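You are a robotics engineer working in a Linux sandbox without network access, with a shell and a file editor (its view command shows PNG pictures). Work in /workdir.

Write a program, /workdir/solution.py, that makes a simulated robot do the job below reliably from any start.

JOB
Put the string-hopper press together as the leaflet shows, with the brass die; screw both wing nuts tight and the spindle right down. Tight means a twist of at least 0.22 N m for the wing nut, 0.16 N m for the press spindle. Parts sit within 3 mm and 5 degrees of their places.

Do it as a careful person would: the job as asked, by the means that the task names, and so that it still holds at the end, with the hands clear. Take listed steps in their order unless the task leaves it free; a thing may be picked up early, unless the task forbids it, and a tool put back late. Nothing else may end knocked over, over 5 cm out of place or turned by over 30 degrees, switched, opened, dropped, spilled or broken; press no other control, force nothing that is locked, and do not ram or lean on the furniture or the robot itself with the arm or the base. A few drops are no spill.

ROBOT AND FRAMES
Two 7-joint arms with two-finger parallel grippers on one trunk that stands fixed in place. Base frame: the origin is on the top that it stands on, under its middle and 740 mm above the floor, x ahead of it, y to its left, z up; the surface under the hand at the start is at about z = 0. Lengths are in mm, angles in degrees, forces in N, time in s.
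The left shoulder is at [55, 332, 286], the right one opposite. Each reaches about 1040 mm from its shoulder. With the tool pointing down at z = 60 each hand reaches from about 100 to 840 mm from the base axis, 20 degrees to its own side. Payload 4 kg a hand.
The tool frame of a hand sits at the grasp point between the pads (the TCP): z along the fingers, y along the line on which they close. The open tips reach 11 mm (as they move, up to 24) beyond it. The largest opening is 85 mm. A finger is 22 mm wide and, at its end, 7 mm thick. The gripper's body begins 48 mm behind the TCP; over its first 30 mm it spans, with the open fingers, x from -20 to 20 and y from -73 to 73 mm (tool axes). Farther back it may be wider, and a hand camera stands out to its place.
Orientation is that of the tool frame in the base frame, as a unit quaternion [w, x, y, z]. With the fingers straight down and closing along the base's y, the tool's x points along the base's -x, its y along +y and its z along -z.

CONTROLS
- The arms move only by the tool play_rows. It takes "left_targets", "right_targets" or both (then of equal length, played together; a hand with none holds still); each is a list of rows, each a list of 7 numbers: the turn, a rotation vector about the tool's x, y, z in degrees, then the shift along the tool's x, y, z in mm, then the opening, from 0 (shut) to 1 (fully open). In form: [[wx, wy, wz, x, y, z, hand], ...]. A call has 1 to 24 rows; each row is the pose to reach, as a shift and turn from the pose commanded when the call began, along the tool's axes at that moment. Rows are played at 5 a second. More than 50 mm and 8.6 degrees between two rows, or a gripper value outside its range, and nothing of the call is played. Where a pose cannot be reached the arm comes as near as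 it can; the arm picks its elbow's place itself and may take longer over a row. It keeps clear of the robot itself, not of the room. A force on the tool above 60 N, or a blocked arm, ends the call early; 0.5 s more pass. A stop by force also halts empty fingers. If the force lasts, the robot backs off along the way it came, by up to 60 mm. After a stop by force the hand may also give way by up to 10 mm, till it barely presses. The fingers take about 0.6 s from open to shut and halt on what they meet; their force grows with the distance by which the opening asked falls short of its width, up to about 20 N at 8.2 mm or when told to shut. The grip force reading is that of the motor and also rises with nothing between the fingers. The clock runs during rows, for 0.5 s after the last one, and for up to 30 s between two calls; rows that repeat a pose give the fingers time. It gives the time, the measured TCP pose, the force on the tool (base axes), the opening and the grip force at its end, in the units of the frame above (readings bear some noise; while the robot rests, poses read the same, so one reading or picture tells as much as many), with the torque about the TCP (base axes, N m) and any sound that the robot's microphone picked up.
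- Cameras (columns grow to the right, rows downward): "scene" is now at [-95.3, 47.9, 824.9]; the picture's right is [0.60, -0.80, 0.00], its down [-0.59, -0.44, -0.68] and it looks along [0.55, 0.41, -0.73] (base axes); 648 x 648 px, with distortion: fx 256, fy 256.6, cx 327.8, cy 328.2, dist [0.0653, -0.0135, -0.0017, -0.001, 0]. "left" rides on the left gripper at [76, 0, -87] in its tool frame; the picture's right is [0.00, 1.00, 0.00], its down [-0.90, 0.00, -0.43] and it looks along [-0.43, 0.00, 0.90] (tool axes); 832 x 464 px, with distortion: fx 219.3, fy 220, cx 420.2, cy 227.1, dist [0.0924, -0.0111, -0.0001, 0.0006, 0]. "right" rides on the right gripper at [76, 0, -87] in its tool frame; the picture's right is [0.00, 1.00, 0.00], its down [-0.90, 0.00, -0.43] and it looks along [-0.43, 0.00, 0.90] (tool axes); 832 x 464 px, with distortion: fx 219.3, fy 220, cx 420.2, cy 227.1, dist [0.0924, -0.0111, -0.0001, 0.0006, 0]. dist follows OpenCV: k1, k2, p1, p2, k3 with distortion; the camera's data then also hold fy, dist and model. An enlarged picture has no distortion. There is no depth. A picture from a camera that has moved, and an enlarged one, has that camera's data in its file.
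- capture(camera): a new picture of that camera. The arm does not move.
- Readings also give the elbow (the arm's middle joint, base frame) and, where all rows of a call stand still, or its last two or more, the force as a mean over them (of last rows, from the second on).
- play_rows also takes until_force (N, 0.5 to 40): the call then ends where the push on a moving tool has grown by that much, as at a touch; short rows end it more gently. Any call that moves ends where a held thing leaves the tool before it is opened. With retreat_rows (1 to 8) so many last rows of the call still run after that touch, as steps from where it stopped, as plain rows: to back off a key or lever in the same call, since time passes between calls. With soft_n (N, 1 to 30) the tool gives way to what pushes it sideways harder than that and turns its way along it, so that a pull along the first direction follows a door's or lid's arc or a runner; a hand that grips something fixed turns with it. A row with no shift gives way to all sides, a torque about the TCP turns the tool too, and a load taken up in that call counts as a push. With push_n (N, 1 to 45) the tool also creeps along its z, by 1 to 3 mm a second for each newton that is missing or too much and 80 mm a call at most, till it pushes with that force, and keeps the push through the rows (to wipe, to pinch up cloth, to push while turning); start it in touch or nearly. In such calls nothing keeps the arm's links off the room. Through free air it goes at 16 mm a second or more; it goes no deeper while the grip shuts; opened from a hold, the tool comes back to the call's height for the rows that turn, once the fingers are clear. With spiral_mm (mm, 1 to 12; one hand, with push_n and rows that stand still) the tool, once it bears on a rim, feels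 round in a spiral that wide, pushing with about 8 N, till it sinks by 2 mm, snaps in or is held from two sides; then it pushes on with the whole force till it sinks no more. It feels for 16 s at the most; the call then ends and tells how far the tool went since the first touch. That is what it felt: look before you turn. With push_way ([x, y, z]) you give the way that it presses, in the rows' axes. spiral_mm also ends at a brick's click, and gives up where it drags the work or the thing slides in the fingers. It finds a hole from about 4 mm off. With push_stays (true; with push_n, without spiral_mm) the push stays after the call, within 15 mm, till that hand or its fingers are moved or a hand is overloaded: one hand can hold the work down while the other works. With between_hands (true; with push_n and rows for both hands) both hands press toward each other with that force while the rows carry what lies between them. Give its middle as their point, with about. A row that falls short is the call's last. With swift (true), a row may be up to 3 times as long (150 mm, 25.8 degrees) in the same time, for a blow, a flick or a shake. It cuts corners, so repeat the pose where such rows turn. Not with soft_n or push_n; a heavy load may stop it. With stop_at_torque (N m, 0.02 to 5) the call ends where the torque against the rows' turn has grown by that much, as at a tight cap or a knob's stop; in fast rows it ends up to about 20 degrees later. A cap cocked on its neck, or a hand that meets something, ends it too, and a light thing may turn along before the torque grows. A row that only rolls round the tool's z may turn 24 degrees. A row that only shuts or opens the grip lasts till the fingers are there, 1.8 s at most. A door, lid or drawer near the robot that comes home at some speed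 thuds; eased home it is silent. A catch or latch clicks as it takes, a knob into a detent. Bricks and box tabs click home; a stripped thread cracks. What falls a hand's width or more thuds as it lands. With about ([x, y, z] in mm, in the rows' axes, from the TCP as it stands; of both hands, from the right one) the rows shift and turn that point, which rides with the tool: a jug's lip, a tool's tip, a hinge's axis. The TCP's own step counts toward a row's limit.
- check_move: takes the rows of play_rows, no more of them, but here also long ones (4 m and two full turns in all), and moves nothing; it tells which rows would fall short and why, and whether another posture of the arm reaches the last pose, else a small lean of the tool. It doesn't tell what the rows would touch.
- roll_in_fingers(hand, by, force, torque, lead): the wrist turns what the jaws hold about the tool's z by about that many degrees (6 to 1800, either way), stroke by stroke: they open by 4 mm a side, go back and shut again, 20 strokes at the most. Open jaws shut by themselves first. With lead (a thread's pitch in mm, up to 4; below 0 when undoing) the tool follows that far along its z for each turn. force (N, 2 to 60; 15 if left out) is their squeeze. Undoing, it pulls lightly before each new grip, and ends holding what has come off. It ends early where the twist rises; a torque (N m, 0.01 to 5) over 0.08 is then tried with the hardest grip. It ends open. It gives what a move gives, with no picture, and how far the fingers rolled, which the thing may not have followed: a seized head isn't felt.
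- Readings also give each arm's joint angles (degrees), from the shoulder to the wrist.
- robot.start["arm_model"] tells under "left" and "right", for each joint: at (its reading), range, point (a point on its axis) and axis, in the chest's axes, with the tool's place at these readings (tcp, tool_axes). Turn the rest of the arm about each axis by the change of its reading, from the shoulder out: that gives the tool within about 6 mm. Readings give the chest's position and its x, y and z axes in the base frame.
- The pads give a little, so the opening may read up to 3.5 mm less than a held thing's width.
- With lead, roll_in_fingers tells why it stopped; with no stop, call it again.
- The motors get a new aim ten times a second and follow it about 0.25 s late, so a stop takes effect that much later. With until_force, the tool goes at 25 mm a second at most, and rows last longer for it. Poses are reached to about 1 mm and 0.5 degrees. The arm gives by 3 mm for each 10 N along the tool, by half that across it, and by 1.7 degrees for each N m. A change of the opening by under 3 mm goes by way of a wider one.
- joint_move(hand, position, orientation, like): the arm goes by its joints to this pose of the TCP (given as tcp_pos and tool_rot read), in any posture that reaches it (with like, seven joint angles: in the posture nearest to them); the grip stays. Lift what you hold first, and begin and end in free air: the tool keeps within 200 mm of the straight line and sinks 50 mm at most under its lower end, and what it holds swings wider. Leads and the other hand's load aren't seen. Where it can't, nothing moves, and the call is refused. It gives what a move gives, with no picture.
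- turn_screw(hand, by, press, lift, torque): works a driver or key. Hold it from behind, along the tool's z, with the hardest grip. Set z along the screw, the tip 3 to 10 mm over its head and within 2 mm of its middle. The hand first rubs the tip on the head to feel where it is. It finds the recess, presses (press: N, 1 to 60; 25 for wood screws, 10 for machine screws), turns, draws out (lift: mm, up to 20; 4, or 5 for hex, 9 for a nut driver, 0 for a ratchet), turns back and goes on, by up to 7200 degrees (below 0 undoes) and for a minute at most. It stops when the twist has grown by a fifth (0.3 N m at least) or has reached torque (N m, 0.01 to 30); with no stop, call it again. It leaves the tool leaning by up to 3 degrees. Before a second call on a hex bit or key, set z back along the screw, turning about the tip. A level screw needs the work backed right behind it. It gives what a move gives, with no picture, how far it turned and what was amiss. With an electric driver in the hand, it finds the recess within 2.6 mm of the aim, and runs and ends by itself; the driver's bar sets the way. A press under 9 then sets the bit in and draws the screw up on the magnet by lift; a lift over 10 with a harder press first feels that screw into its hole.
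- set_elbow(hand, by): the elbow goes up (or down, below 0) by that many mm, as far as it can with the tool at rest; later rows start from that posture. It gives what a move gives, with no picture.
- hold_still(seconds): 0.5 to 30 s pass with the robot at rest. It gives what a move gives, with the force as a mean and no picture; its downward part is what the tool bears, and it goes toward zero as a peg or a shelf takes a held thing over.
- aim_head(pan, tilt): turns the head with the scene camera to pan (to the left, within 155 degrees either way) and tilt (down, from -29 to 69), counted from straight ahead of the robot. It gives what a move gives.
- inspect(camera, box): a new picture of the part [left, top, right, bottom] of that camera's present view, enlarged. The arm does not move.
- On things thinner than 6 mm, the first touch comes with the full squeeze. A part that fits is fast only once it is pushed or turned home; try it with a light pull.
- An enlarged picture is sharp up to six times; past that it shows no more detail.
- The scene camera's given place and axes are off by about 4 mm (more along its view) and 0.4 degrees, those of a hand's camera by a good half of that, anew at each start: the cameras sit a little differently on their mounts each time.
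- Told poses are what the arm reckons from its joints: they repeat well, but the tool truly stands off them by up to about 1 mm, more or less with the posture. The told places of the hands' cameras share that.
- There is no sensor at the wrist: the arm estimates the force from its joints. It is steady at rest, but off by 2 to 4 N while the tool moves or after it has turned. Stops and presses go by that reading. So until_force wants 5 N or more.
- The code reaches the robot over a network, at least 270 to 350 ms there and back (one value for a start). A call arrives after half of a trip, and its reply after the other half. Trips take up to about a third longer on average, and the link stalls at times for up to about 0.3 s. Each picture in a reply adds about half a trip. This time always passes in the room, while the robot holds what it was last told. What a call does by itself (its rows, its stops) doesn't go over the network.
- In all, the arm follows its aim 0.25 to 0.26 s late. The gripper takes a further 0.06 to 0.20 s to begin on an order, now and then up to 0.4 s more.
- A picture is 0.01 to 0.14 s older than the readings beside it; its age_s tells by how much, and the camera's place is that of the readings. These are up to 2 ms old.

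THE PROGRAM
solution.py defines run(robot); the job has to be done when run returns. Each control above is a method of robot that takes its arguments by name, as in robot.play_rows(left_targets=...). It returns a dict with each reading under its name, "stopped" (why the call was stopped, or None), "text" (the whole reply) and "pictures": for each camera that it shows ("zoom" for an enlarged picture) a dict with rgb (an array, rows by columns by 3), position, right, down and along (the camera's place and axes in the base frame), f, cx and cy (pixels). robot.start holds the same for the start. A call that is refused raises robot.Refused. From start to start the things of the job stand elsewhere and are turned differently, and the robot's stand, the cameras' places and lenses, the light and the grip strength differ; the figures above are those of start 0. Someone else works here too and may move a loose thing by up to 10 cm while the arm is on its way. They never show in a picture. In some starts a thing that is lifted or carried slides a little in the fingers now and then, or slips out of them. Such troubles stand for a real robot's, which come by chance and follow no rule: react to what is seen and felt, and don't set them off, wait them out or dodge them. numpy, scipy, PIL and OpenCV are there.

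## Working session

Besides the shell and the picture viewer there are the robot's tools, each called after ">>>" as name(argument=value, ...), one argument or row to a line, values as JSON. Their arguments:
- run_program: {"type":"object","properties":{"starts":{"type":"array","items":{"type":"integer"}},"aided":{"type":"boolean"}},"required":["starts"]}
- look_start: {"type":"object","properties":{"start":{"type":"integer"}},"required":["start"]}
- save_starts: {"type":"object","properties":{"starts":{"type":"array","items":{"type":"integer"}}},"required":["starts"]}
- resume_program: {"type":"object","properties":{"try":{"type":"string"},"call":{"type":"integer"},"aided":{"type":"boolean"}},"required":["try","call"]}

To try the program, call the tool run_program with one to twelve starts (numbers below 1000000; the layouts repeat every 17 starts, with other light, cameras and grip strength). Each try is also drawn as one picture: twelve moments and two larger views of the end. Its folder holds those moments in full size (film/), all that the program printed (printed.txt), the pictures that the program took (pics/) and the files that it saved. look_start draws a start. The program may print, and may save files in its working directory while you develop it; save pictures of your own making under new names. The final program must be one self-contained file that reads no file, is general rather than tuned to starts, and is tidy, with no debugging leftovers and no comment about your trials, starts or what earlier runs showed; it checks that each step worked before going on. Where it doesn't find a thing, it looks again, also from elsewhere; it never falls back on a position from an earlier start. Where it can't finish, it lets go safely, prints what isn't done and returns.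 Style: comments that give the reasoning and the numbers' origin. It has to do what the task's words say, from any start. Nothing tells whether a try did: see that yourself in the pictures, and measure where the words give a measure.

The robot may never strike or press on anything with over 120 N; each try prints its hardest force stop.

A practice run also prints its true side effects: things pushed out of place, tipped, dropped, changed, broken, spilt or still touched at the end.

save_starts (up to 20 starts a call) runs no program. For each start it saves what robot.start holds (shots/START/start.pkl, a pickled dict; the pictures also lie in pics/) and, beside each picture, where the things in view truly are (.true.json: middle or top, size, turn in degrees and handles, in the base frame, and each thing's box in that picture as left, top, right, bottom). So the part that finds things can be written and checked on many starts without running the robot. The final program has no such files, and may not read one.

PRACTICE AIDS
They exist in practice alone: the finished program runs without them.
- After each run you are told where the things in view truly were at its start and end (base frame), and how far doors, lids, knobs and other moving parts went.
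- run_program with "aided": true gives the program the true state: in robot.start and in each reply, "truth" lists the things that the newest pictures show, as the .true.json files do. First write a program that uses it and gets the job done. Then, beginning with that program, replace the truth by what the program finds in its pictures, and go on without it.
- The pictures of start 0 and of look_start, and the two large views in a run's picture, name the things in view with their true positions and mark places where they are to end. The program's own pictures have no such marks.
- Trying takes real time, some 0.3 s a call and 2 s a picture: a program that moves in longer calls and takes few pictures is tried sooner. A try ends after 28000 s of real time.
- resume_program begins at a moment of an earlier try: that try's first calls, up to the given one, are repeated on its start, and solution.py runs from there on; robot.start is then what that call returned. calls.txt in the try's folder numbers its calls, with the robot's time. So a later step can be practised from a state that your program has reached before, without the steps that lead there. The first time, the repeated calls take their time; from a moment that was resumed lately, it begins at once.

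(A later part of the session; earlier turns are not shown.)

```bash
cd /workdir && wc -l src/*.py && cat src/a_*.py src/b_*.py src/c_*.py
```

```text
   76 src/a_geometry.py
  174 src/b_solids.py
   70 src/c_parts.py
   97 src/d_views.py
  168 src/e_finding.py
  160 src/f_arm.py
   41 src/g_camera.py
   85 src/h_things.py
  119 src/i_room.py
  111 src/j_plan.py
  341 src/k_job.py
 1442 total
import itertools
from collections import namedtuple
from functools import cache, cached_property

import cv2
import numpy as np
from scipy.spatial import ConvexHull, KDTree
from scipy.spatial.transform import Rotation

# ---------------------------------------------------------------------------------------------
# Poses: 4 x 4 matrices. Lengths in mm, angles in degrees.
# ---------------------------------------------------------------------------------------------

X, Y, Z = np.eye(3)


def shift(x=0.0, y=0.0, z=0.0):
    pose = np.eye(4)
    pose[:3, 3] = x, y, z
    return pose


def turn(x=0.0, y=0.0, z=0.0):
    """The pose that turns by this rotation vector."""
    pose = np.eye(4)
    pose[:3, :3] = cv2.Rodrigues(np.radians([x, y, z]))[0]
    return pose


def turn_of(pose):
    """The rotation vector of a pose, or of each in a stack of poses."""
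    return np.degrees(Rotation.from_matrix(pose[..., :3, :3]).as_rotvec())


def inverse(pose):
    return np.linalg.inv(pose)


def place_of(pose):
    return pose[..., :3, 3]


def apply(pose, points):
    return np.asarray(points, float) @ pose[:3, :3].T + pose[:3, 3]


def length(vectors):
    return np.linalg.norm(vectors, axis=-1)


def unit(vectors):
    return vectors / np.maximum(length(vectors), 1e-9)[..., None]


def heading(vector):
    return np.degrees(np.arctan2(vector[1], vector[0]))


def wrapped(angle, period=360.0):
    return (angle + period / 2) % period - period / 2


def angle_between(a, b):
    return np.degrees(np.arccos(np.clip(unit(a) @ unit(b), -1, 1)))


def turned_about(point, rotation, pose):
    """The pose after a turn (in base axes) about a point."""
    return shift(*point) @ rotation @ shift(*-np.asarray(point)) @ pose


def within(a, b, mm, degrees):
    miss = inverse(a) @ b
    return length(place_of(miss)) <= mm and length(turn_of(miss)) <= degrees




# ---------------------------------------------------------------------------------------------
# Solids. One description of a thing serves for finding it in pictures and for keeping clear of it.
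# ---------------------------------------------------------------------------------------------


class Section:
    """A plane figure, with a table of signed distances to its border (below 0 inside)."""

    def __init__(self, corners):
        self.corners = np.array(corners, float)
        self.cell = max(0.1, np.ptp(self.corners, axis=0).max() / 500)
        self.low = self.corners.min(0) - 60 * self.cell
        self.size = (np.ptp(self.corners, axis=0) / self.cell).astype(int) + 121
        inside = np.zeros(self.size[::-1], np.uint8)
        cv2.fillPoly(inside, [np.round((self.corners - self.low) / self.cell).astype(np.int32)], 1)
        self.table = self.cell * (cv2.distanceTransform(1 - inside, cv2.DIST_L2, 5)
                                  - cv2.distanceTransform(inside, cv2.DIST_L2, 5) + inside)

    def distance(self, a, b):
        a, b = (a - self.low[0]) / self.cell, (b - self.low[1]) / self.cell
        column, row = np.clip(a, 0, self.size[0] - 1), np.clip(b, 0, self.size[1] - 1)
        return (self.table[(row + 0.5).astype(int), (column + 0.5).astype(int)]
                + self.cell * np.sqrt((a - column) ** 2 + (b - row) ** 2))


def along_line(a, b, step):
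    """Points spread over a line, each with the line's direction (N x 6)."""
    count = max(1, int(length(b - a) / step + 0.37))
    share = (np.arange(count)[:, None] + 0.5) / count
    return np.hstack([a + share * (b - a), np.tile(unit(b - a), (count, 1))])


def along_circle(radius, z, step):
    count = max(10, int(2 * np.pi * radius / step))
    angle = np.arange(count) * 2 * np.pi / count
    c, s = np.cos(angle), np.sin(angle)
    return np.stack([radius * c, radius * s, np.full(count, z), -s, c, 0 * c], 1)


class Turned:
    """A body of revolution about its z; the profile is a closed line of (radius, z)."""

    def __init__(self, material, profile, pose=np.eye(4)):
        self.material, self.pose, self.profile = material, pose, np.array(profile, float)
        solid = self.profile[:, 0].min() == 0
        mirrored = self.profile[::-1] * [-1, 1]
        self.section = Section(np.vstack([self.profile, mirrored]) if solid else self.profile)

    def distance(self, p):
        return self.section.distance(np.sqrt(p[..., 0] ** 2 + p[..., 1] ** 2), p[..., 2])

    def rims(self, step):
        return [along_circle(r, z, step) for r, z in self.profile if r > 0]

    def flanks(self, eye, step):
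        """The lines along which the eye grazes the cylinders and cones."""
        lines, reach = [], np.hypot(eye[0], eye[1]) + 1e-9
        for (r0, z0), (r1, z1) in zip(self.profile, np.roll(self.profile, -1, 0)):
            if min(r0, r1) > 0 and abs(z1 - z0) > 2:
                cosine = (r0 + (r1 - r0) * (eye[2] - z0) / (z1 - z0)) / reach
                for side in (-1, 1) if abs(cosine) < 1 else ():
                    angle = np.arctan2(eye[1], eye[0]) + side * np.arccos(cosine)
                    out = np.array([np.cos(angle), np.sin(angle), 0])
                    lines.append(along_line(r0 * out + z0 * Z, r1 * out + z1 * Z, step))
        return lines

    def skin(self, step):
        rings = np.vstack([along_line(a, b, step)[:, :2]
                           for a, b in zip(self.profile, np.roll(self.profile, -1, 0))])
        return np.vstack([along_circle(r, z, step)[:, :3] for r, z in rings if r > 0])


class Slab:
    """A plane figure in x and y, drawn out from z0 to z1."""

    def __init__(self, material, corners, z0, z1, pose=np.eye(4)):
        self.material, self.pose, self.z0, self.z1 = material, pose, z0, z1
        self.section = Section(corners)
        flat = np.pad(self.section.corners, ((0, 0), (0, 1)))
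        self.sides = list(zip(flat, np.roll(flat, -1, 0)))

    def distance(self, p):
        across = self.section.distance(p[..., 0], p[..., 1])
        along = np.maximum(self.z0 - p[..., 2], p[..., 2] - self.z1)
        return (np.sqrt(np.maximum(across, 0) ** 2 + np.maximum(along, 0) ** 2)
                + np.minimum(np.maximum(across, along), 0))

    def rims(self, step):
        lines = [along_line(a + z * Z, b + z * Z, step)
                 for a, b in self.sides for z in (self.z0, self.z1)]
        for (a, b), (_, c) in zip(self.sides, self.sides[1:] + self.sides[:1]):
            if angle_between(b - a, c - b) > 60:  # gentler corners only stand for a curve
                lines.append(along_line(b + self.z0 * Z, b + self.z1 * Z, step))
        return lines

    def flanks(self, eye, step):
        return []

    def skin(self, step):
        low, high = self.section.corners.min(0), self.section.corners.max(0)
        x, y = np.meshgrid(*(along_line(low[[i]], high[[i]], step)[:, 0] for i in (0, 1)))
        face = np.stack([x, y, 0 * x], -1)[self.section.distance(x, y) < 0]
        border = np.vstack([along_line(a, b, step)[:, :3] for a, b in self.sides])
        levels = along_line(self.z0 * Z, self.z1 * Z, step)[:, :3]
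        return np.vstack([face + self.z0 * Z, face + self.z1 * Z] + [border + z for z in levels])


def rectangle(x0, x1, y0, y1, radius=0):
    if not radius:
        return [(x0, y0), (x1, y0), (x1, y1), (x0, y1)]
    middles = rectangle(x0 + radius, x1 - radius, y0 + radius, y1 - radius)
    return [(x + radius * np.cos(a), y + radius * np.sin(a)) for k, (x, y) in enumerate(middles)
            for a in np.radians(180 + 90 * k + np.linspace(0, 90, 6))]


class Shape:
    """A rigid thing made of solids. period: the least turn about its z that leaves it as it
    was, 0 if it is round."""

    def __init__(self, name, solids, period=180):
        self.name, self.solids, self.period = name, solids, period
        self.into = [inverse(solid.pose) for solid in solids]
        self.rim_points = {}
        corners = self.rims(3.0)[:, :3]
        self.middle = (corners.min(0) + corners.max(0)) / 2
        self.radius = length(corners - self.middle).max()
        self.step = np.clip(self.radius / 14, 1.5, 5.0)  # some hundred points on any thing's edges
        skins = [apply(solid.pose, solid.skin(2 * self.step)) for solid in solids]
        materials = np.concatenate([[s.material] * len(k) for s, k in zip(solids, skins)])
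        bare = self.distance(np.vstack(skins)) > -0.5
        self.skin, self.materials = np.vstack(skins)[bare], materials[bare]
        self.points = np.vstack([self.skin, corners])

    def distance(self, points):
        return np.min([solid.distance(apply(into, points))
                       for solid, into in zip(self.solids, self.into)], 0)

    @staticmethod
    def gathered(solids_and_lines):
        lines = [moved_edges(solid.pose, line) for solid, some in solids_and_lines for line in some]
        return np.vstack(lines + [np.zeros((0, 6))])

    def rims(self, step):
        if step not in self.rim_points:
            self.rim_points[step] = self.gathered((s, s.rims(step)) for s in self.solids)
        return self.rim_points[step]

    def edges(self, eye):
        """All points, with directions, where a picture taken from the eye may show an edge."""
        flanks = self.gathered((solid, solid.flanks(apply(into, eye), self.step))
                               for solid, into in zip(self.solids, self.into))
        return np.vstack([self.rims(self.step), flanks])

    def hides(self, points, eye, margin=-0.25):
        """Whether the shape, grown by the margin, stands between the eye and each point."""
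        rays = unit(eye - points)
        nearest = np.sum((self.middle - points) * rays, 1)
        gone = np.maximum(nearest - self.radius - abs(margin), 0.0)
        end = np.minimum(nearest + self.radius + abs(margin), length(eye - points))
        hidden = np.zeros(len(points), bool)
        miss = length(points + nearest[:, None] * rays - self.middle)
        going = np.flatnonzero((miss < self.radius + abs(margin)) & (gone < end))
        while len(going):
            free = self.distance(points[going] + gone[going, None] * rays[going]) - margin
            hidden[going] = free < 0
            gone[going] += np.maximum(free, np.minimum(0.6 + 0.3 * gone[going], 2 * self.step))
            going = going[(free >= 0) & (gone[going] < end[going])]
        return hidden


def moved_edges(pose, edges):
    return np.hstack([apply(pose, edges[:, :3]), edges[:, 3:] @ pose[:3, :3].T])
# ---------------------------------------------------------------------------------------------
# The press and the gripper, as measured in enlarged pictures. z runs up from each part's foot.
# ---------------------------------------------------------------------------------------------

STUD = 72.0  # from the middle of the press to each stud
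PLATE_TOP = 13.5
BOTH_SIDES = (np.eye(4), turn(z=180))

STAND = Shape("stand", [
    Slab("red", rectangle(-100, 100, -70, 70, 25), 0, PLATE_TOP),
    Turned("red", [(22, 58), (36, 58), (36, 72), (31.6, 72), (29.6, 70), (29.6, 66), (22, 66)]),
    *(solid for side in BOTH_SIDES for solid in (
        Slab("red", rectangle(34, 64, -10, 10), 59, 65, side),
        Turned("red", [(0, 13), (13.5, 13), (11, 66.5), (9.5, 68), (0, 68)], side @ shift(STUD)),
        Turned("steel", [(0, 67), (7.5, 67), (7.5, 169), (4, 169), (4, 192.3), (3, 194), (0, 194)],
               side @ shift(STUD))))])
DIE = Shape("brass die", [
    Turned("brass", [(0, 0), (27.8, 0), (29, 1.2), (29, 16), (27.35, 16), (26.1, 14.85),
                     (26.1, 3), (0, 3)])], period=0)
BARREL = Shape("barrel", [
    Turned("brass", [(22.6, 0), (25.5, 0), (25.5, 56), (23.8, 56), (22.6, 54.9)])], period=0)
PISTON = Shape("piston", [
    Turned("wood", [(0, 0), (20.5, 0), (22, 1.5), (22, 14), (20, 16), (12, 16), (12, 70), (0, 70)]),
    Turned("brass", [(0, 70), (12, 70), (12, 71), (11, 72), (0, 72)])], period=0)
BRIDGE = Shape("bridge", [
    Slab("red", rectangle(-86, 86, -13, 13), 0, 16),
    Turned("brass", [(7.4, 15.9), (12.5, 15.9), (12.5, 22), (9.2, 22), (7.4, 20.2)]),
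    *(Turned("red", [(0, 0), (4.6, 0), (4.6, 16), (0, 16)], side @ shift(STUD))  # the holes' rims
      for side in BOTH_SIDES)])
NUT = Shape("wing nut", [
    Turned("brass", [(4.3, 0), (9.5, 0), (9.5, 12), (4.3, 12)]),
    *(Slab("brass", rectangle(-5.1, 5.1, -10.5, 10.5, 4.8), -1.95, 1.95,
           side @ shift(13.85, 0, 14.45) @ turn(y=18) @ turn(x=90)) for side in BOTH_SIDES)])
SPINDLE = Shape("spindle", [
    Turned("steel", [(0, 0), (4.4, 0), (6.7, 3), (6.7, 48), (12, 48), (12, 53), (7, 53), (7, 81),
                     (0, 81)]),
    Turned("wood", [(0, -45), (7, -45), (9, -43), (9, 43), (7, 45), (0, 45)],
           shift(z=81) @ turn(y=90))])

# The fully open pads, each a rubber face on a plate, in the tool frame.
PAD_OUTLINE = rectangle(-11, 11, -26, 11.5)[:2] + rectangle(-11, 11, -26, 11.5, 4.7)[12:]
OPEN_PADS = Shape("pads", [Slab("black", PAD_OUTLINE, inner, outer, side @ turn(x=90))
                           for side in BOTH_SIDES for inner, outer in ((42.7, 44.25), (44.25, 49.3))])


def tips_ahead(width):
    """How far the finger tips reach beyond the TCP: the fingers swing on links of 57 mm."""
    return np.sqrt(57.15 ** 2 - (width / 2 - 5.4) ** 2) - 31.9


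def hand_boxes(width):
    """Boxes round the hand (lowest and highest corner, tool frame); the two pads come first,
    then the rest of the fingers, the body, and last what lies behind the camera."""
    y, tip = width / 2, tips_ahead(width)
    finger = [((-11, y, tip - 37.5), (11, y + 7, tip)),
              ((-8, y + 7, tip - 42), (8, y + 14.5, tip - 6)),
              ((-20, y - 10, -50), (20, y + 33, tip - 39)),
              ((-15, y, tip - 68), (15, y + 37, tip - 44))]
    fingers = [np.sort(np.array(box) * [1, side, 1], axis=0) for box in finger for side in (1, -1)]
    return np.array(fingers + [
        ((-20, -max(62, y + 33), -98), (20, max(62, y + 33), -46)),
        ((-48, -48, -360), (48, 48, -96)), ((-56, -30, -120), (-30, 30, -82)),
        ((38, -14, -125), (97, 14, -82)), ((38, -47, -168), (82, 47, -136))])


def corners_of(boxes):
    highest = np.array(list(itertools.product((False, True), repeat=3)))
    return np.where(highest, boxes[..., 1:, :], boxes[..., :1, :])
```

```bash
cd /workdir && cat src/d_*.py src/e_*.py
```

```text
# ---------------------------------------------------------------------------------------------
# Pictures.
# ---------------------------------------------------------------------------------------------

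FAINT_EDGE = 0.025  # change of the tones a pixel; about three times what the grain makes


def told_camera(picture):
    pose = shift(*picture["position"])
    pose[:3, :3] = np.transpose([picture["right"], picture["down"], picture["along"]])
    return pose


def lens_of(picture):
    return np.array([[picture["f"], 0, picture["cx"]],
                     [0, picture.get("fy", picture["f"]), picture["cy"]], [0, 0, 1]])


def sampled(image, pixels):
    """The image's values at an array of pixels; 0 outside of it."""
    flat = pixels.reshape(-1, 2).astype(np.float32)
    block = np.pad(flat, ((0, -len(flat) % 256 or 256), (0, 0))).reshape(-1, 256, 2)
    values = cv2.remap(image, block, None, cv2.INTER_LINEAR).reshape(-1, *image.shape[2:])
    return values[:len(flat)].reshape(*pixels.shape[:-1], *image.shape[2:])


class View:
    """A picture freed of distortion, with its camera's pose. covers: the corners of boxes in
    front of the camera, whose part of the picture is of no use."""

    def __init__(self, picture, pose, covers=()):
        self.pose, self.eye, self.lens = pose, place_of(pose), lens_of(picture)
        self.projection = self.lens @ inverse(pose)[:3]
        self.rgb = picture["rgb"]
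        usable = np.full(self.rgb.shape[:2], 255, np.uint8)
        if "dist" in picture:
            self.rgb, usable = (cv2.undistort(image, self.lens, np.array(picture["dist"], float))
                                for image in (self.rgb, usable))
        for corners in covers:
            cv2.fillConvexPoly(usable, cv2.convexHull(self.pixels(corners).astype(np.int32)), 0)
        self.usable = cv2.erode(usable, np.ones((7, 7)), borderValue=0)

    def pixels(self, points):
        seen = apply(self.projection, points)
        return seen[..., :2] / np.maximum(seen[..., 2:], 1.0)

    def shows(self, points):
        return (sampled(self.usable, self.pixels(points)) == 255) & (
            (points - self.eye) @ self.pose[:3, 2] > 1)

    def rays(self, pixels):
        """Directions through the pixels, each one unit long along the camera's axis."""
        flat = np.concatenate([pixels, np.ones_like(pixels[..., :1])], -1)
        return flat @ np.linalg.inv(self.projection[:, :3]).T

    def mm_a_pixel(self, point):
        return (point - self.eye) @ self.pose[:3, 2] / self.lens[0, 0]

    def tones(self):
        """Logarithms of the colours, so that a contrast counts the same in shade and light."""
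        return cv2.GaussianBlur(np.log(self.rgb + np.float32(8)), (0, 0), 0.9)

    @cached_property
    def slopes(self):
        """The products xx, xy and yy of the picture's gradient, summed over the colours."""
        tones, total = self.tones(), np.ones((1, 3))
        x, y = (cv2.Scharr(tones, -1, *order, scale=1 / 32) for order in ((1, 0), (0, 1)))
        return cv2.merge([cv2.transform(a * b, total) for a, b in ((x, x), (x, y), (y, y))])

    @cached_property
    def likeness(self):
        """How much each pixel looks like each coloured material: from -1 to 1, 0 where unknown."""
        # Between the ratios red to green and green to blue, each material lies on a ray of its
        # own that starts at the table's grey.
        red, green, blue = cv2.split(self.tones())
        strength, hue = cv2.cartToPolar(red - green + 0.01, green - blue - 0.12, angleInDegrees=True)
        coloured, known = np.clip((strength - 0.13) / 0.15, 0, 1), self.usable > 0
        return {name: known * (2 * coloured * np.clip((half - abs(wrapped(hue - ray))) / 8, 0, 1) - 1)
                for name, ray, half in (("red", 5, 30), ("wood", 47, 21), ("brass", 71, 22))}

    def edges_across(self, pixels, normals, reach):
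        """The offsets and weights of the five clearest edges that run across each normal."""
        steps = np.arange(-reach - 1, reach + 2, dtype=np.float32)
        xx, xy, yy = sampled(self.slopes, pixels[:, None] + steps[:, None] * normals[:, None]).T
        x, y = np.float32(normals.T)
        across = (xx * x * x + 2 * xy * x * y + yy * y * y).T
        steep = np.sqrt(np.maximum(across, 0))
        before, here, after = steep[:, :-2], steep[:, 1:-1], steep[:, 2:]
        square = (across > 0.9 * (xx + yy).T)[:, 1:-1]  # to the normal, within 18 degrees
        weights = np.where(square & (here >= before) & (here > after),
                           here ** 2 / (here ** 2 + FAINT_EDGE ** 2), 0)
        offsets = steps[1:-1] + np.clip(
            (after - before) / (2 * np.abs(2 * here - before - after) + 1e-6), -0.5, 0.5)
        clearest = np.argpartition(-weights, 4, axis=1)[:, :5]
        return np.take_along_axis(offsets, clearest, 1), np.take_along_axis(weights, clearest, 1)


# ---------------------------------------------------------------------------------------------
# Finding a part: its colours tell roughly where it lies, its edges tell exactly.
# ---------------------------------------------------------------------------------------------

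# match: the share of the part's visible edges that the picture confirms; seen: the share of its
# edges that nothing else covers; proof: the mm of edge confirmed beyond what chance gives.
Sighting = namedtuple("Sighting", "pose match seen proof")
CHANCE_MATCH = 0.25  # what a wrong pose reaches once it has been fitted

TRIAL_MOVES = np.vstack([np.zeros(6), np.random.default_rng(0).normal(size=(1200, 6))])


def covered(points, eye, others):
    """Whether any of the others, shapes with their poses, hides each point from the eye."""
    hidden = np.zeros(len(points), bool)
    for shape, pose in others:
        hidden |= shape.hides(apply(inverse(pose), points), apply(inverse(pose), eye))
    return hidden


def visible_edges(shape, pose, view, others):
    """The shape's edges that the view can show, and their share of those that face it."""
    eye = apply(inverse(pose), view.eye)
    edges = shape.edges(eye)
    facing = edges[~shape.hides(edges[:, :3], eye)]
    edges = facing[view.shows(apply(pose, facing[:, :3]))]
    edges = edges[~covered(apply(pose, edges[:, :3]), view.eye, others)]
    return edges, len(edges) / max(len(facing), 1)


def best_move(effects, offsets, weights, so_far, spread, noise):
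    """The move, counted in standard deviations, that lays most edges on edges of the picture.
    effects: by how many pixels each of its six parts shifts each edge. Near edges are easily
    taken for one another, so many moves are tried and the best few are followed up."""
    def nearness(gaps, blur):
        return weights * np.exp(-0.5 * (gaps / blur) ** 2)

    trials = spread * TRIAL_MOVES
    shifts = np.float32(trials @ effects.T)
    blur = max(2 * noise, 0.2 * shifts.std())
    table = nearness(offsets - blur / 2 * np.arange(-30, 31, dtype=np.float32)[:, None, None], blur)
    rows = np.clip(shifts * (2 / blur) + 30.5, 0, 60).astype(int)
    moves = trials[np.argsort(-np.take_along_axis(table.max(2), rows, 0).sum(1))[:8]]
    worth = 30 / len(effects) / noise ** 2  # errors of neighbouring edge points go together
    for width in np.geomspace(blur, 1.5 * noise, 6):
        pulls = nearness(offsets - (moves @ effects.T)[..., None], width)
        aims = offsets[np.arange(len(offsets)), pulls.argmax(2)]
        weighed = worth * pulls.max(2)[:, None, :] * effects.T
        moves = np.linalg.solve(weighed @ effects + np.eye(6),
                                weighed @ aims[..., None] - so_far[:, None])[..., 0]
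    matches = nearness(offsets - (moves @ effects.T)[..., None], 2 * noise).max(2)
    best = np.argmax(matches.mean(1) - 0.003 * length(so_far + moves) ** 2)
    return moves[best], matches[best]


def fitted(shape, guess, view, doubt, others=(), frame=None):
    """The pose near the guess at which the shape's edges lie on those in the view. doubt: the
    guess's standard deviations along and about the axes of the frame. others: shapes with their
    poses, which may cover it."""
    frame = shift(*apply(guess, shape.middle)) if frame is None else frame
    noise = np.hypot(0.4, 0.12 / view.mm_a_pixel(place_of(frame)))  # of the picture, of the model
    pose, so_far = guess, np.zeros(6)
    for spread in (1.0, 0.3, 0.05):
        edges, seen = visible_edges(shape, pose, view, others)
        if len(edges) < 20:
            return Sighting(guess, 0.0, 0.0, 0.0)
        points, along = np.hsplit(moved_edges(pose, edges), 2)
        pixels = view.pixels(points)
        normals = unit(view.pixels(points + 0.1 * along) - pixels) @ [[0, 1], [-1, 0]]

        def after(move):
            return frame @ shift(*(move * doubt)[:3]) @ turn(*(move * doubt)[3:]) @ inverse(frame) @ guess

        effects = np.transpose([100 * np.sum(
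            (view.pixels(apply(after(so_far + nudge), edges[:, :3])) - pixels) * normals, 1)
            for nudge in np.eye(6) / 100])
        reach = int(min(90, 5 + 4 * noise + 2.5 * spread * np.median(length(effects))))
        move, matches = best_move(effects, *view.edges_across(pixels, normals, reach),
                                  so_far, spread, noise)
        so_far = so_far + move
        pose = after(so_far)
    sizes = shape.step * length(np.cross(along, unit(points - view.eye)))
    return Sighting(pose, sizes @ matches / sizes.sum(), seen, sizes @ (matches - CHANCE_MATCH))


def spread_out(points, count):
    """So many of the points, each as far as can be from those before it."""
    chosen, gaps = [], length(points - points.mean(0))
    for _ in range(count):
        chosen.append(points[gaps.argmax()])
        gaps = np.minimum(gaps, length(points - chosen[-1]))
    return np.array(chosen)


ALL_WAYS = spread_out(unit(TRIAL_MOVES[1:, :3]), 50)


@cache
def colour_probes(shape):
    """The shape's main colour, points on that, and the facets of a hull a little outside it."""
    colour = max(("red", "wood", "brass"), key=list(shape.materials).count)
    skin = shape.skin[shape.materials == colour]
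    hull = ConvexHull(skin[(skin @ ALL_WAYS.T).argmax(0)] + (2 + shape.radius / 15) * ALL_WAYS)
    return colour, spread_out(skin, 48)[::-1], hull.points[hull.simplices], hull.equations[:, :3]


def coloured_middle(shape):
    return colour_probes(shape)[1].mean(0)


def guesses(shape, rest, view, around, reach, others=()):
    """Poses in which the shape would explain a patch of its colour, each with a score up to 1,
    the best first. rest: its pose at the origin, which is tried at all places and headings."""
    colour, inside, facets, normals = colour_probes(shape)
    outside, sizes = facets.mean(1), length(np.ptp(facets, axis=1))

    def likeness(places, points):
        seen = (np.float32(apply(view.projection, places))[:, None]
                + np.float32(points @ view.projection[:, :3].T))
        return sampled(view.likeness[colour], seen[..., :2] / seen[..., 2:])

    middle = apply(rest, coloured_middle(shape))
    line = np.arange(-reach, reach + 1, min(3 + shape.radius / 20, reach / 6))
    places = np.stack(np.meshgrid(line + around[0], line + around[1], 0.0), -1).reshape(-1, 3)
    places = places[view.shows(places + middle[2] * Z)]
    places = places[likeness(places, along_circle(15, middle[2], 10)[:, :3]).max(1) > 0]
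    places = places[~covered(places + middle[2] * Z, view.eye,
                             [other for other in others if colour_probes(other[0])[0] == colour])]
    poses, scores = [], []
    headings = shape.period if abs(rest[2, 2]) > 0.999 else 360
    for angle in np.arange(0, headings or 1, 8 if shape.radius > 60 else 15):
        pose = turn(z=angle) @ shift(*-middle[:2]) @ rest
        some = places[likeness(places, apply(pose, inside[:10])).mean(1) > -0.3]
        # Of the points outside, those count that lie beside the shape as the camera sees it.
        beside = sizes * np.maximum(0.4 - abs(unit(view.eye - some) @ pose[:3, :3] @ normals.T), 0)
        score = (likeness(some, apply(pose, inside)).mean(1)
                 - np.sum(beside * likeness(some, apply(pose, outside)), 1) / beside.sum(1)) / 2
        best = np.argsort(-score)[:60 if headings else 600]
        poses += [shift(*place) @ pose for place in some[best]]
        scores += list(score[best])
    order = np.argsort(scores)[::-1]
    return np.reshape(poses, (-1, 4, 4))[order], np.array(scores)[order]


def distinct(shape, poses, mm, degrees=180.0):
    """The numbers of the poses that differ from all earlier ones by so much."""
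    middles, left = poses[:, :3] @ [*shape.middle, 1], np.arange(len(poses))
    while len(left):
        first = left[0]
        yield first
        alike = poses[left, :3, 2] @ poses[first, :3, 2]
        if shape.period:
            alike = np.minimum(alike, np.abs(poses[left, :3, 0] @ poses[first, :3, 0]))
        left = left[(length(middles[left] - middles[first]) > mm)
                    | (alike < np.cos(np.radians(degrees)) - 1e-6)]


def sightings(shape, rest, view, point, others):
    """Fits of the shape, resting like this, to what the view shows in the direction of the point."""
    height = apply(rest, coloured_middle(shape))[2]
    around = view.eye + (point - view.eye) * (height - view.eye[2]) / (point[2] - view.eye[2])
    poses, scores = guesses(shape, rest, view, around, 15 + shape.radius / 6)
    aside = 2 + shape.radius / 30
    doubt = [aside, aside, 0.7, 0.3, 0.3, 5] if abs(rest[2, 2]) > 0.999 else [aside, aside, 2, 6, 6, 6]
    return [fitted(shape, poses[i], view, doubt, others)
            for i in itertools.islice(distinct(shape, poses[scores > 0.15], 15, 20), 3)]
```

```bash
cd /workdir && cat src/f_*.py src/g_*.py src/h_*.py
```

```text
# ---------------------------------------------------------------------------------------------
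# One arm: what it can reach, and its moves.
# ---------------------------------------------------------------------------------------------

UPPER_ARM, FOREARM, WRIST_TO_TCP = 420.8, 314.3, 310.0  # from the joints in the arm model
FULLY_OPEN = 85.0
ROWS_A_CALL = 24


class Trouble(Exception):
    """A step did not go as it should; the text says how."""


class Lost(Exception):
    """The job can't be finished; the text says why."""


def stepped(start, poses, mm, degrees):
    """The way from start through the poses, cut into steps no longer than mm and degrees."""
    steps = []
    for a, b in zip([start, *poses], poses):
        way, rotation = place_of(inverse(a) @ b), turn_of(inverse(a) @ b)
        count = max(1, int(np.ceil(max(length(way) / mm, length(rotation) / degrees) - 0.02)))
        steps += [a @ shift(*way * share) @ turn(*rotation * share)
                  for share in np.arange(1, count + 1) / count]
    return steps


def as_rows(start, poses, opening):
    rows = [np.zeros(7)]
    for move in inverse(start) @ np.array(poses):
        rotation = turn_of(move)
        if length(rotation - rows[-1][:3]) > 180:  # past half a turn, go on round the same way
            rotation -= 360 * unit(rotation)
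        rows.append(np.hstack([rotation, place_of(move), np.clip(opening / FULLY_OPEN, 0, 1)]))
    return np.array(rows[1:]).tolist()


class Arm:
    def __init__(self, robot, side):
        self.robot, self.side = robot, side
        joints = np.array(robot.start["arm_model"][side]["point"]) + robot.start["chest position"]
        self.shoulder = np.array([*joints[0, :2], joints[1, 2]])
        self.note(robot.start)
        self.opening, self.parked, self.refused = FULLY_OPEN, False, []

    def note(self, reply):
        def reading(name):
            return np.array(reply[f"{self.side}_{name}"], float)

        self.pose = shift(*reading("tcp_pos"))
        self.pose[:3, :3] = Rotation.from_quat(np.roll(reading("tool_rot"), -1)).as_matrix()
        self.force, self.torque = reading("ft_force"), reading("torque")
        self.width = float(reading("width"))
        self.joints = reading("joint angles")
        self.joints[::2] *= 1 if self.side == "left" else -1  # the right arm counts these backwards
        return reply

    def postures(self, poses):
        """For each pose, with the elbow straight up: the arm's heading, the bends of shoulder and
        elbow, and the wrist's roll, bend and roll."""
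        wrist = place_of(poses) - WRIST_TO_TCP * poses[..., :3, 2] - self.shoulder
        span, bearing = length(wrist), np.arctan2(wrist[..., 1], wrist[..., 0])
        elbow = np.arccos(np.clip((span ** 2 - UPPER_ARM ** 2 - FOREARM ** 2)
                                  / (2 * UPPER_ARM * FOREARM), -1, 1))
        shoulder = np.arccos(wrist[..., 2] / span) - np.arctan2(
            FOREARM * np.sin(elbow), UPPER_ARM + FOREARM * np.cos(elbow))
        out = np.stack([np.cos(bearing), np.sin(bearing), 0 * bearing], -1)
        slope = (shoulder + elbow)[..., None]
        forearm = np.stack([out * np.cos(slope) - Z * np.sin(slope), np.cross(Z, out),
                            out * np.sin(slope) + Z * np.cos(slope)], -2)
        m = forearm @ poses[..., :3, :3]
        bent = np.where(m[..., 0, 2] < -0.5 * np.abs(m[..., 1, 2]), -1, 1)  # rather than roll > 115
        return np.degrees(np.stack([
            bearing, shoulder, elbow, np.arctan2(bent * m[..., 1, 2], bent * m[..., 0, 2]),
            bent * np.arccos(np.clip(m[..., 2, 2], -1, 1)),
            np.arctan2(-bent * m[..., 2, 1], bent * m[..., 2, 0])], -1))

    def pose_in(self, posture):
        bearing, shoulder, elbow, roll, bend, tool_roll = posture
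        return (shift(*self.shoulder) @ turn(z=bearing) @ turn(y=shoulder) @ shift(z=UPPER_ARM)
                @ turn(y=elbow) @ shift(z=FOREARM) @ turn(z=roll) @ turn(y=bend)
                @ turn(z=tool_roll + 180) @ shift(z=WRIST_TO_TCP))

    def strain(self, poses):
        """0 for a pose that comes easy, a few units near a joint's end, infinite out of reach."""
        angles = self.postures(poses)
        # Some degrees inside the joints' ranges. The last roll gets all the way round, since the
        # arm swings its elbow aside when that joint nears its end.
        spare = np.minimum(angles - [-150, -60, 14, -160, -60, -185],
                           [150, 115, 142, 160, 112, 185] - angles)
        near_ends = np.sum(np.clip(1 - spare / [20, 20, 10, 30, 15, 150], 0, 1) ** 2, -1)
        straight_wrist = np.clip(1 - angles[..., 4] / 25, 0, 1)  # where its two rolls race
        return np.where(spare.min(-1) < 0, np.inf, near_ends + 2 * straight_wrist)

    def over(self, point, height):
        """An easy upright pose, as nearly over the point as the arm gets at that height."""
        out = np.asarray(point)[:2] - self.shoulder[:2]
        return (shift(*self.shoulder[:2], height) @ turn(z=np.clip(heading(out), -90, 90))
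                @ shift(np.clip(length(out), 260, 590)) @ turn(x=180))

    def between(self, start, goal):
        """Poses from start to goal with each joint turning evenly, so that none meets its end."""
        a, b = self.postures(np.array([start, goal]))
        if abs(a[5]) > 120:
            a[5] = self.joints[6] + wrapped(a[5] - self.joints[6])
        poses = np.array([self.pose_in(a + (b - a) * share) for share in np.linspace(0, 1, 9)])
        moves = inverse(poses[:-1]) @ poses[1:]
        count = int(8 * max(length(place_of(moves)).max() / 30, length(turn_of(moves)).max() / 7.5))
        return np.array([self.pose_in(a + (b - a) * s) for s in np.linspace(0, 1, count + 2)])

    def can_follow(self, poses):
        """Asks the robot whether it would get through these poses from where it is."""
        some = [poses[int(i)] for i in np.linspace(0, len(poses) - 1, min(len(poses), ROWS_A_CALL))]
        rows = as_rows(self.pose, some, self.opening)
        return "fall short" not in self.robot.check_move(**{self.side + "_targets": rows})["text"]

    def refuses(self, pose):
        """Whether the robot has said, now or before, that this arm can't come down to the pose.
        It is not asked about a parked arm, in whose way the other may just be."""
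        if any(within(known, pose, 10, 5) for known in self.refused):
            return True
        above = shift(z=max(0, 150 - pose[2, 3])) @ pose
        if self.parked or self.can_follow([*self.between(self.pose, above), pose]):
            return False
        self.refused.append(pose)
        return True

    def move(self, poses, mm=40.0, degrees=8.0, opening=None, **stops):
        """Goes through the poses at so many mm and degrees a row; returns why it stopped, if so."""
        self.opening = self.opening if opening is None else opening
        start, steps = self.pose, stepped(self.pose, poses, mm, degrees)
        for some in np.array_split(steps, -(-len(steps) // ROWS_A_CALL)):
            rows = as_rows(start, some, self.opening)
            reply = self.note(self.robot.play_rows(**{self.side + "_targets": rows}, **stops))
            if reply["stopped"]:
                return reply["stopped"]
            start = some[-1]
        return None

    def go(self, poses, **how):
        """A move that has to get to its end."""
        stopped = self.move(poses, **how)
        if stopped or not within(poses[-1], self.pose, 5, 3):
            raise Trouble(stopped or "the arm fell short of its pose")

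    def grip(self, opening):
        self.move([self.pose], opening=opening)  # such a row lasts till the fingers are there

    def settle(self):
        self.note(self.robot.hold_still(seconds=0.5))

    def go_exactly(self, pose):
        """The joints stick by up to a millimetre; a move by what is missing takes most of it up."""
        for _ in range(3):
            self.go([pose, pose, pose], mm=15)
            if length((place_of(pose) - place_of(self.pose))[:2]) < 0.35:
                break


class HandCamera:
    """The camera on an arm. Its told place on the gripper is some mm off, so it is measured
    first against the pads, which have to be fully open for that."""

    def __init__(self, arm):
        self.arm, self.robot = arm, arm.robot
        picture = self.robot.start["pictures"][arm.side]
        self.lens, self.distortion = lens_of(picture), np.array(picture.get("dist", [0.0] * 5), float)
        self.size = np.array(picture["rgb"].shape[1::-1])
        self.told_mount = self.mount = inverse(arm.pose) @ told_camera(picture)

    def measure_mount(self):
        """Returns whether the pads could be made out."""
        view = View(self.enlarged(apply(self.arm.pose, OPEN_PADS.points)), self.mount)
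        pads = fitted(OPEN_PADS, np.eye(4), view, [3, 3, 4, 0.2, 0.2, 0.2])
        if pads.match > 0.6:
            self.mount = inverse(pads.pose) @ self.mount
        return pads.match > 0.6

    def enlarged(self, points):
        seen = apply(inverse(self.arm.pose @ self.mount), points)
        slopes = np.clip(seen / np.maximum(seen[:, 2:], 1), [-1.8, -1.1, 1], [1.8, 1.1, 1])
        pixels = cv2.projectPoints(slopes, np.zeros(3), np.zeros(3), self.lens, self.distortion)[0]
        low = np.clip(pixels.min((0, 1)) - 8, 0, self.size - 40)
        high = np.clip(pixels.max((0, 1)) + 8, low + 40, self.size)
        box = [int(edge) for edge in (*low, *high)]
        return self.robot.inspect(camera=self.arm.side, box=box)["pictures"]["zoom"]

    def view_of(self, picture):
        # The picture tells its axes more finely than the arm's reading does.
        tool = told_camera(picture) @ inverse(self.told_mount)
        tool[:3, 3] = place_of(self.arm.pose)
        return View(picture, tool @ self.mount, apply(tool, corners_of(hand_boxes(self.arm.width)[:9])))

    def wide(self):
        return self.view_of(self.robot.capture(camera=self.arm.side)["pictures"][self.arm.side])

    def zoom(self, point, radius):
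        return self.view_of(self.enlarged(point + radius * ALL_WAYS))


# ---------------------------------------------------------------------------------------------
# The things of the job: how each can lie, how it can be held and where it goes.
# ---------------------------------------------------------------------------------------------

Grasp = namedtuple("Grasp", "pose width cost")  # the tool's pose in the frame of the part
FINGER_PLAY = 14.0  # how much wider than a part the fingers are as they come and go


def crossings(points, boxes, direction, margins=0.0):
    """Where the line through each point enters and leaves each box grown by the margin."""
    direction = np.where(np.abs(direction) < 1e-6, 1e-6, direction)
    middle = (boxes.mean(1) - points[:, None]) / direction
    half = (np.ptp(boxes, axis=1) / 2 + np.reshape(margins, (-1, 1, 1))) / np.abs(direction)
    return (middle - half).max(2), (middle + half).min(2)


def grasps_from(shape, frame, width, cost=0.0):
    """Grasps that close along the frame's y and reach down its z as far as its origin, with the
    tool leaning by any angle at which the hand stays off the shape; the straight one first."""
    for lean in sorted(range(-90, 91, 15), key=abs):
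        # The frame's z crosses the pads 7 mm behind their tips, toward their lower corner.
        pose = (turn(y=lean) @ turn(x=180)
                @ shift(-np.clip(lean / 6, -5, 5), 0, 7 - tips_ahead(width)))
        pose = frame @ shift(z=-apply(pose, corners_of(hand_boxes(width)[0]))[:, 2].min()) @ pose
        points = apply(inverse(pose), shape.points)
        enter, leave = crossings(points, hand_boxes(width + 1), Z)
        if not np.any((enter < leave) & (leave > -1) & (enter < 20)):
            yield Grasp(pose, width, cost)


def resting(shape, orientation):
    """The pose in which the shape, turned like this, touches the table under the origin."""
    x, y, _ = apply(orientation, shape.middle)
    return shift(-x, -y, -apply(orientation, shape.points)[:, 2].min()) @ orientation


class Thing:
    """rests: the ways it can lie, the usual one first, then the one by which it is set upright.
    pinches: frames and widths for grasps_from. seat: its place in the stand's frame. Counted up
    from there, entry is the height at which it meets the press, led_to that down to which the
    hand leads it, and loose that at which it stays until it is screwed on by its pitch.
    least_match: from which match of its edges on a sighting is believed."""

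    def __init__(self, shape, rests, pinches=(), seat=np.eye(4), entry=0.0, led_to=0.0, loose=0.0,
                 pitch=0.0, least_match=0.55):
        self.shape, self.name, self.least_match = shape, shape.name, least_match
        self.rests = [resting(shape, orientation) for orientation in rests]
        self.grasps = [grasp for pinch in pinches for grasp in grasps_from(shape, *pinch)]
        self.symmetries = np.array([turn(z=angle) for angle in range(0, 360, shape.period or 15)])
        self.seat, self.entry, self.led_to, self.loose, self.pitch = seat, entry, led_to, loose, pitch
        self.pose = None  # where it is taken to be
        self.found = False  # whether a picture has confirmed that
        self.mounted = False


def things_in_order():
    """The stand, then the parts in the order of the leaflet."""
    upright, sideways, upside_down = np.eye(4), turn(y=90), turn(y=180)
    # The first pinch of each part ends just above what the part goes into; those off its middle
    # or on a slim spot cost extra. Steel on the grey table shows fainter edges than the rest.
    return [
        Thing(STAND, [upright], least_match=0.42),
        Thing(DIE, [upright, sideways, upside_down],
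              [(shift(z=7), 58), (shift(z=14) @ upside_down, 58)], shift(z=66), entry=6),
        Thing(BARREL, [upright, sideways, upside_down],
              [(shift(z=28), 51), (shift(z=28) @ upside_down, 51)], shift(z=69), entry=13),
        Thing(PISTON, [upright, turn(y=100), upside_down],
              [(shift(z=58), 24), (shift(z=24), 24), (shift(z=15) @ upside_down, 44)],
              shift(z=69), entry=56),
        Thing(BRIDGE, [upright, sideways, turn(x=90), upside_down],
              [(shift(z=2), 26), (shift(z=14) @ upside_down, 26),
               *((shift(aside, 0, 2), 26, 3) for aside in (16, -16)),
               *((shift(26, 0, 8) @ turn(x=side) @ shift(z=-8), 16, 3) for side in (90, -90))],
              shift(z=169), entry=25),
        *(Thing(NUT, [upright, *(turn(x=90) @ turn(z=roll) for roll in (22, 0, -22)), turn(x=121)],
                [(shift(z=1.5), 19), (shift(z=12) @ turn(z=90), 41.5, 3),
                 *((shift(z=1.5) @ turn(z=askew), 19, 1) for askew in (24, -24))],
                side @ shift(STUD, 0, 185), entry=9, led_to=7.5, loose=7.5, pitch=1.25)
          for side in BOTH_SIDES),
        Thing(SPINDLE, [turn(x=lean) for lean in (95.6, 75, 60, 45, 30, 0)],
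              [(shift(z=75), 18), (shift(z=14) @ turn(z=90), 13.4),
               *((shift(end, 0, 81) @ turn(x=90) @ shift(z=-7), 18, 3) for end in (21, -21))],
              shift(z=143), entry=48, led_to=36, loose=11, pitch=1.75, least_match=0.42)]
```

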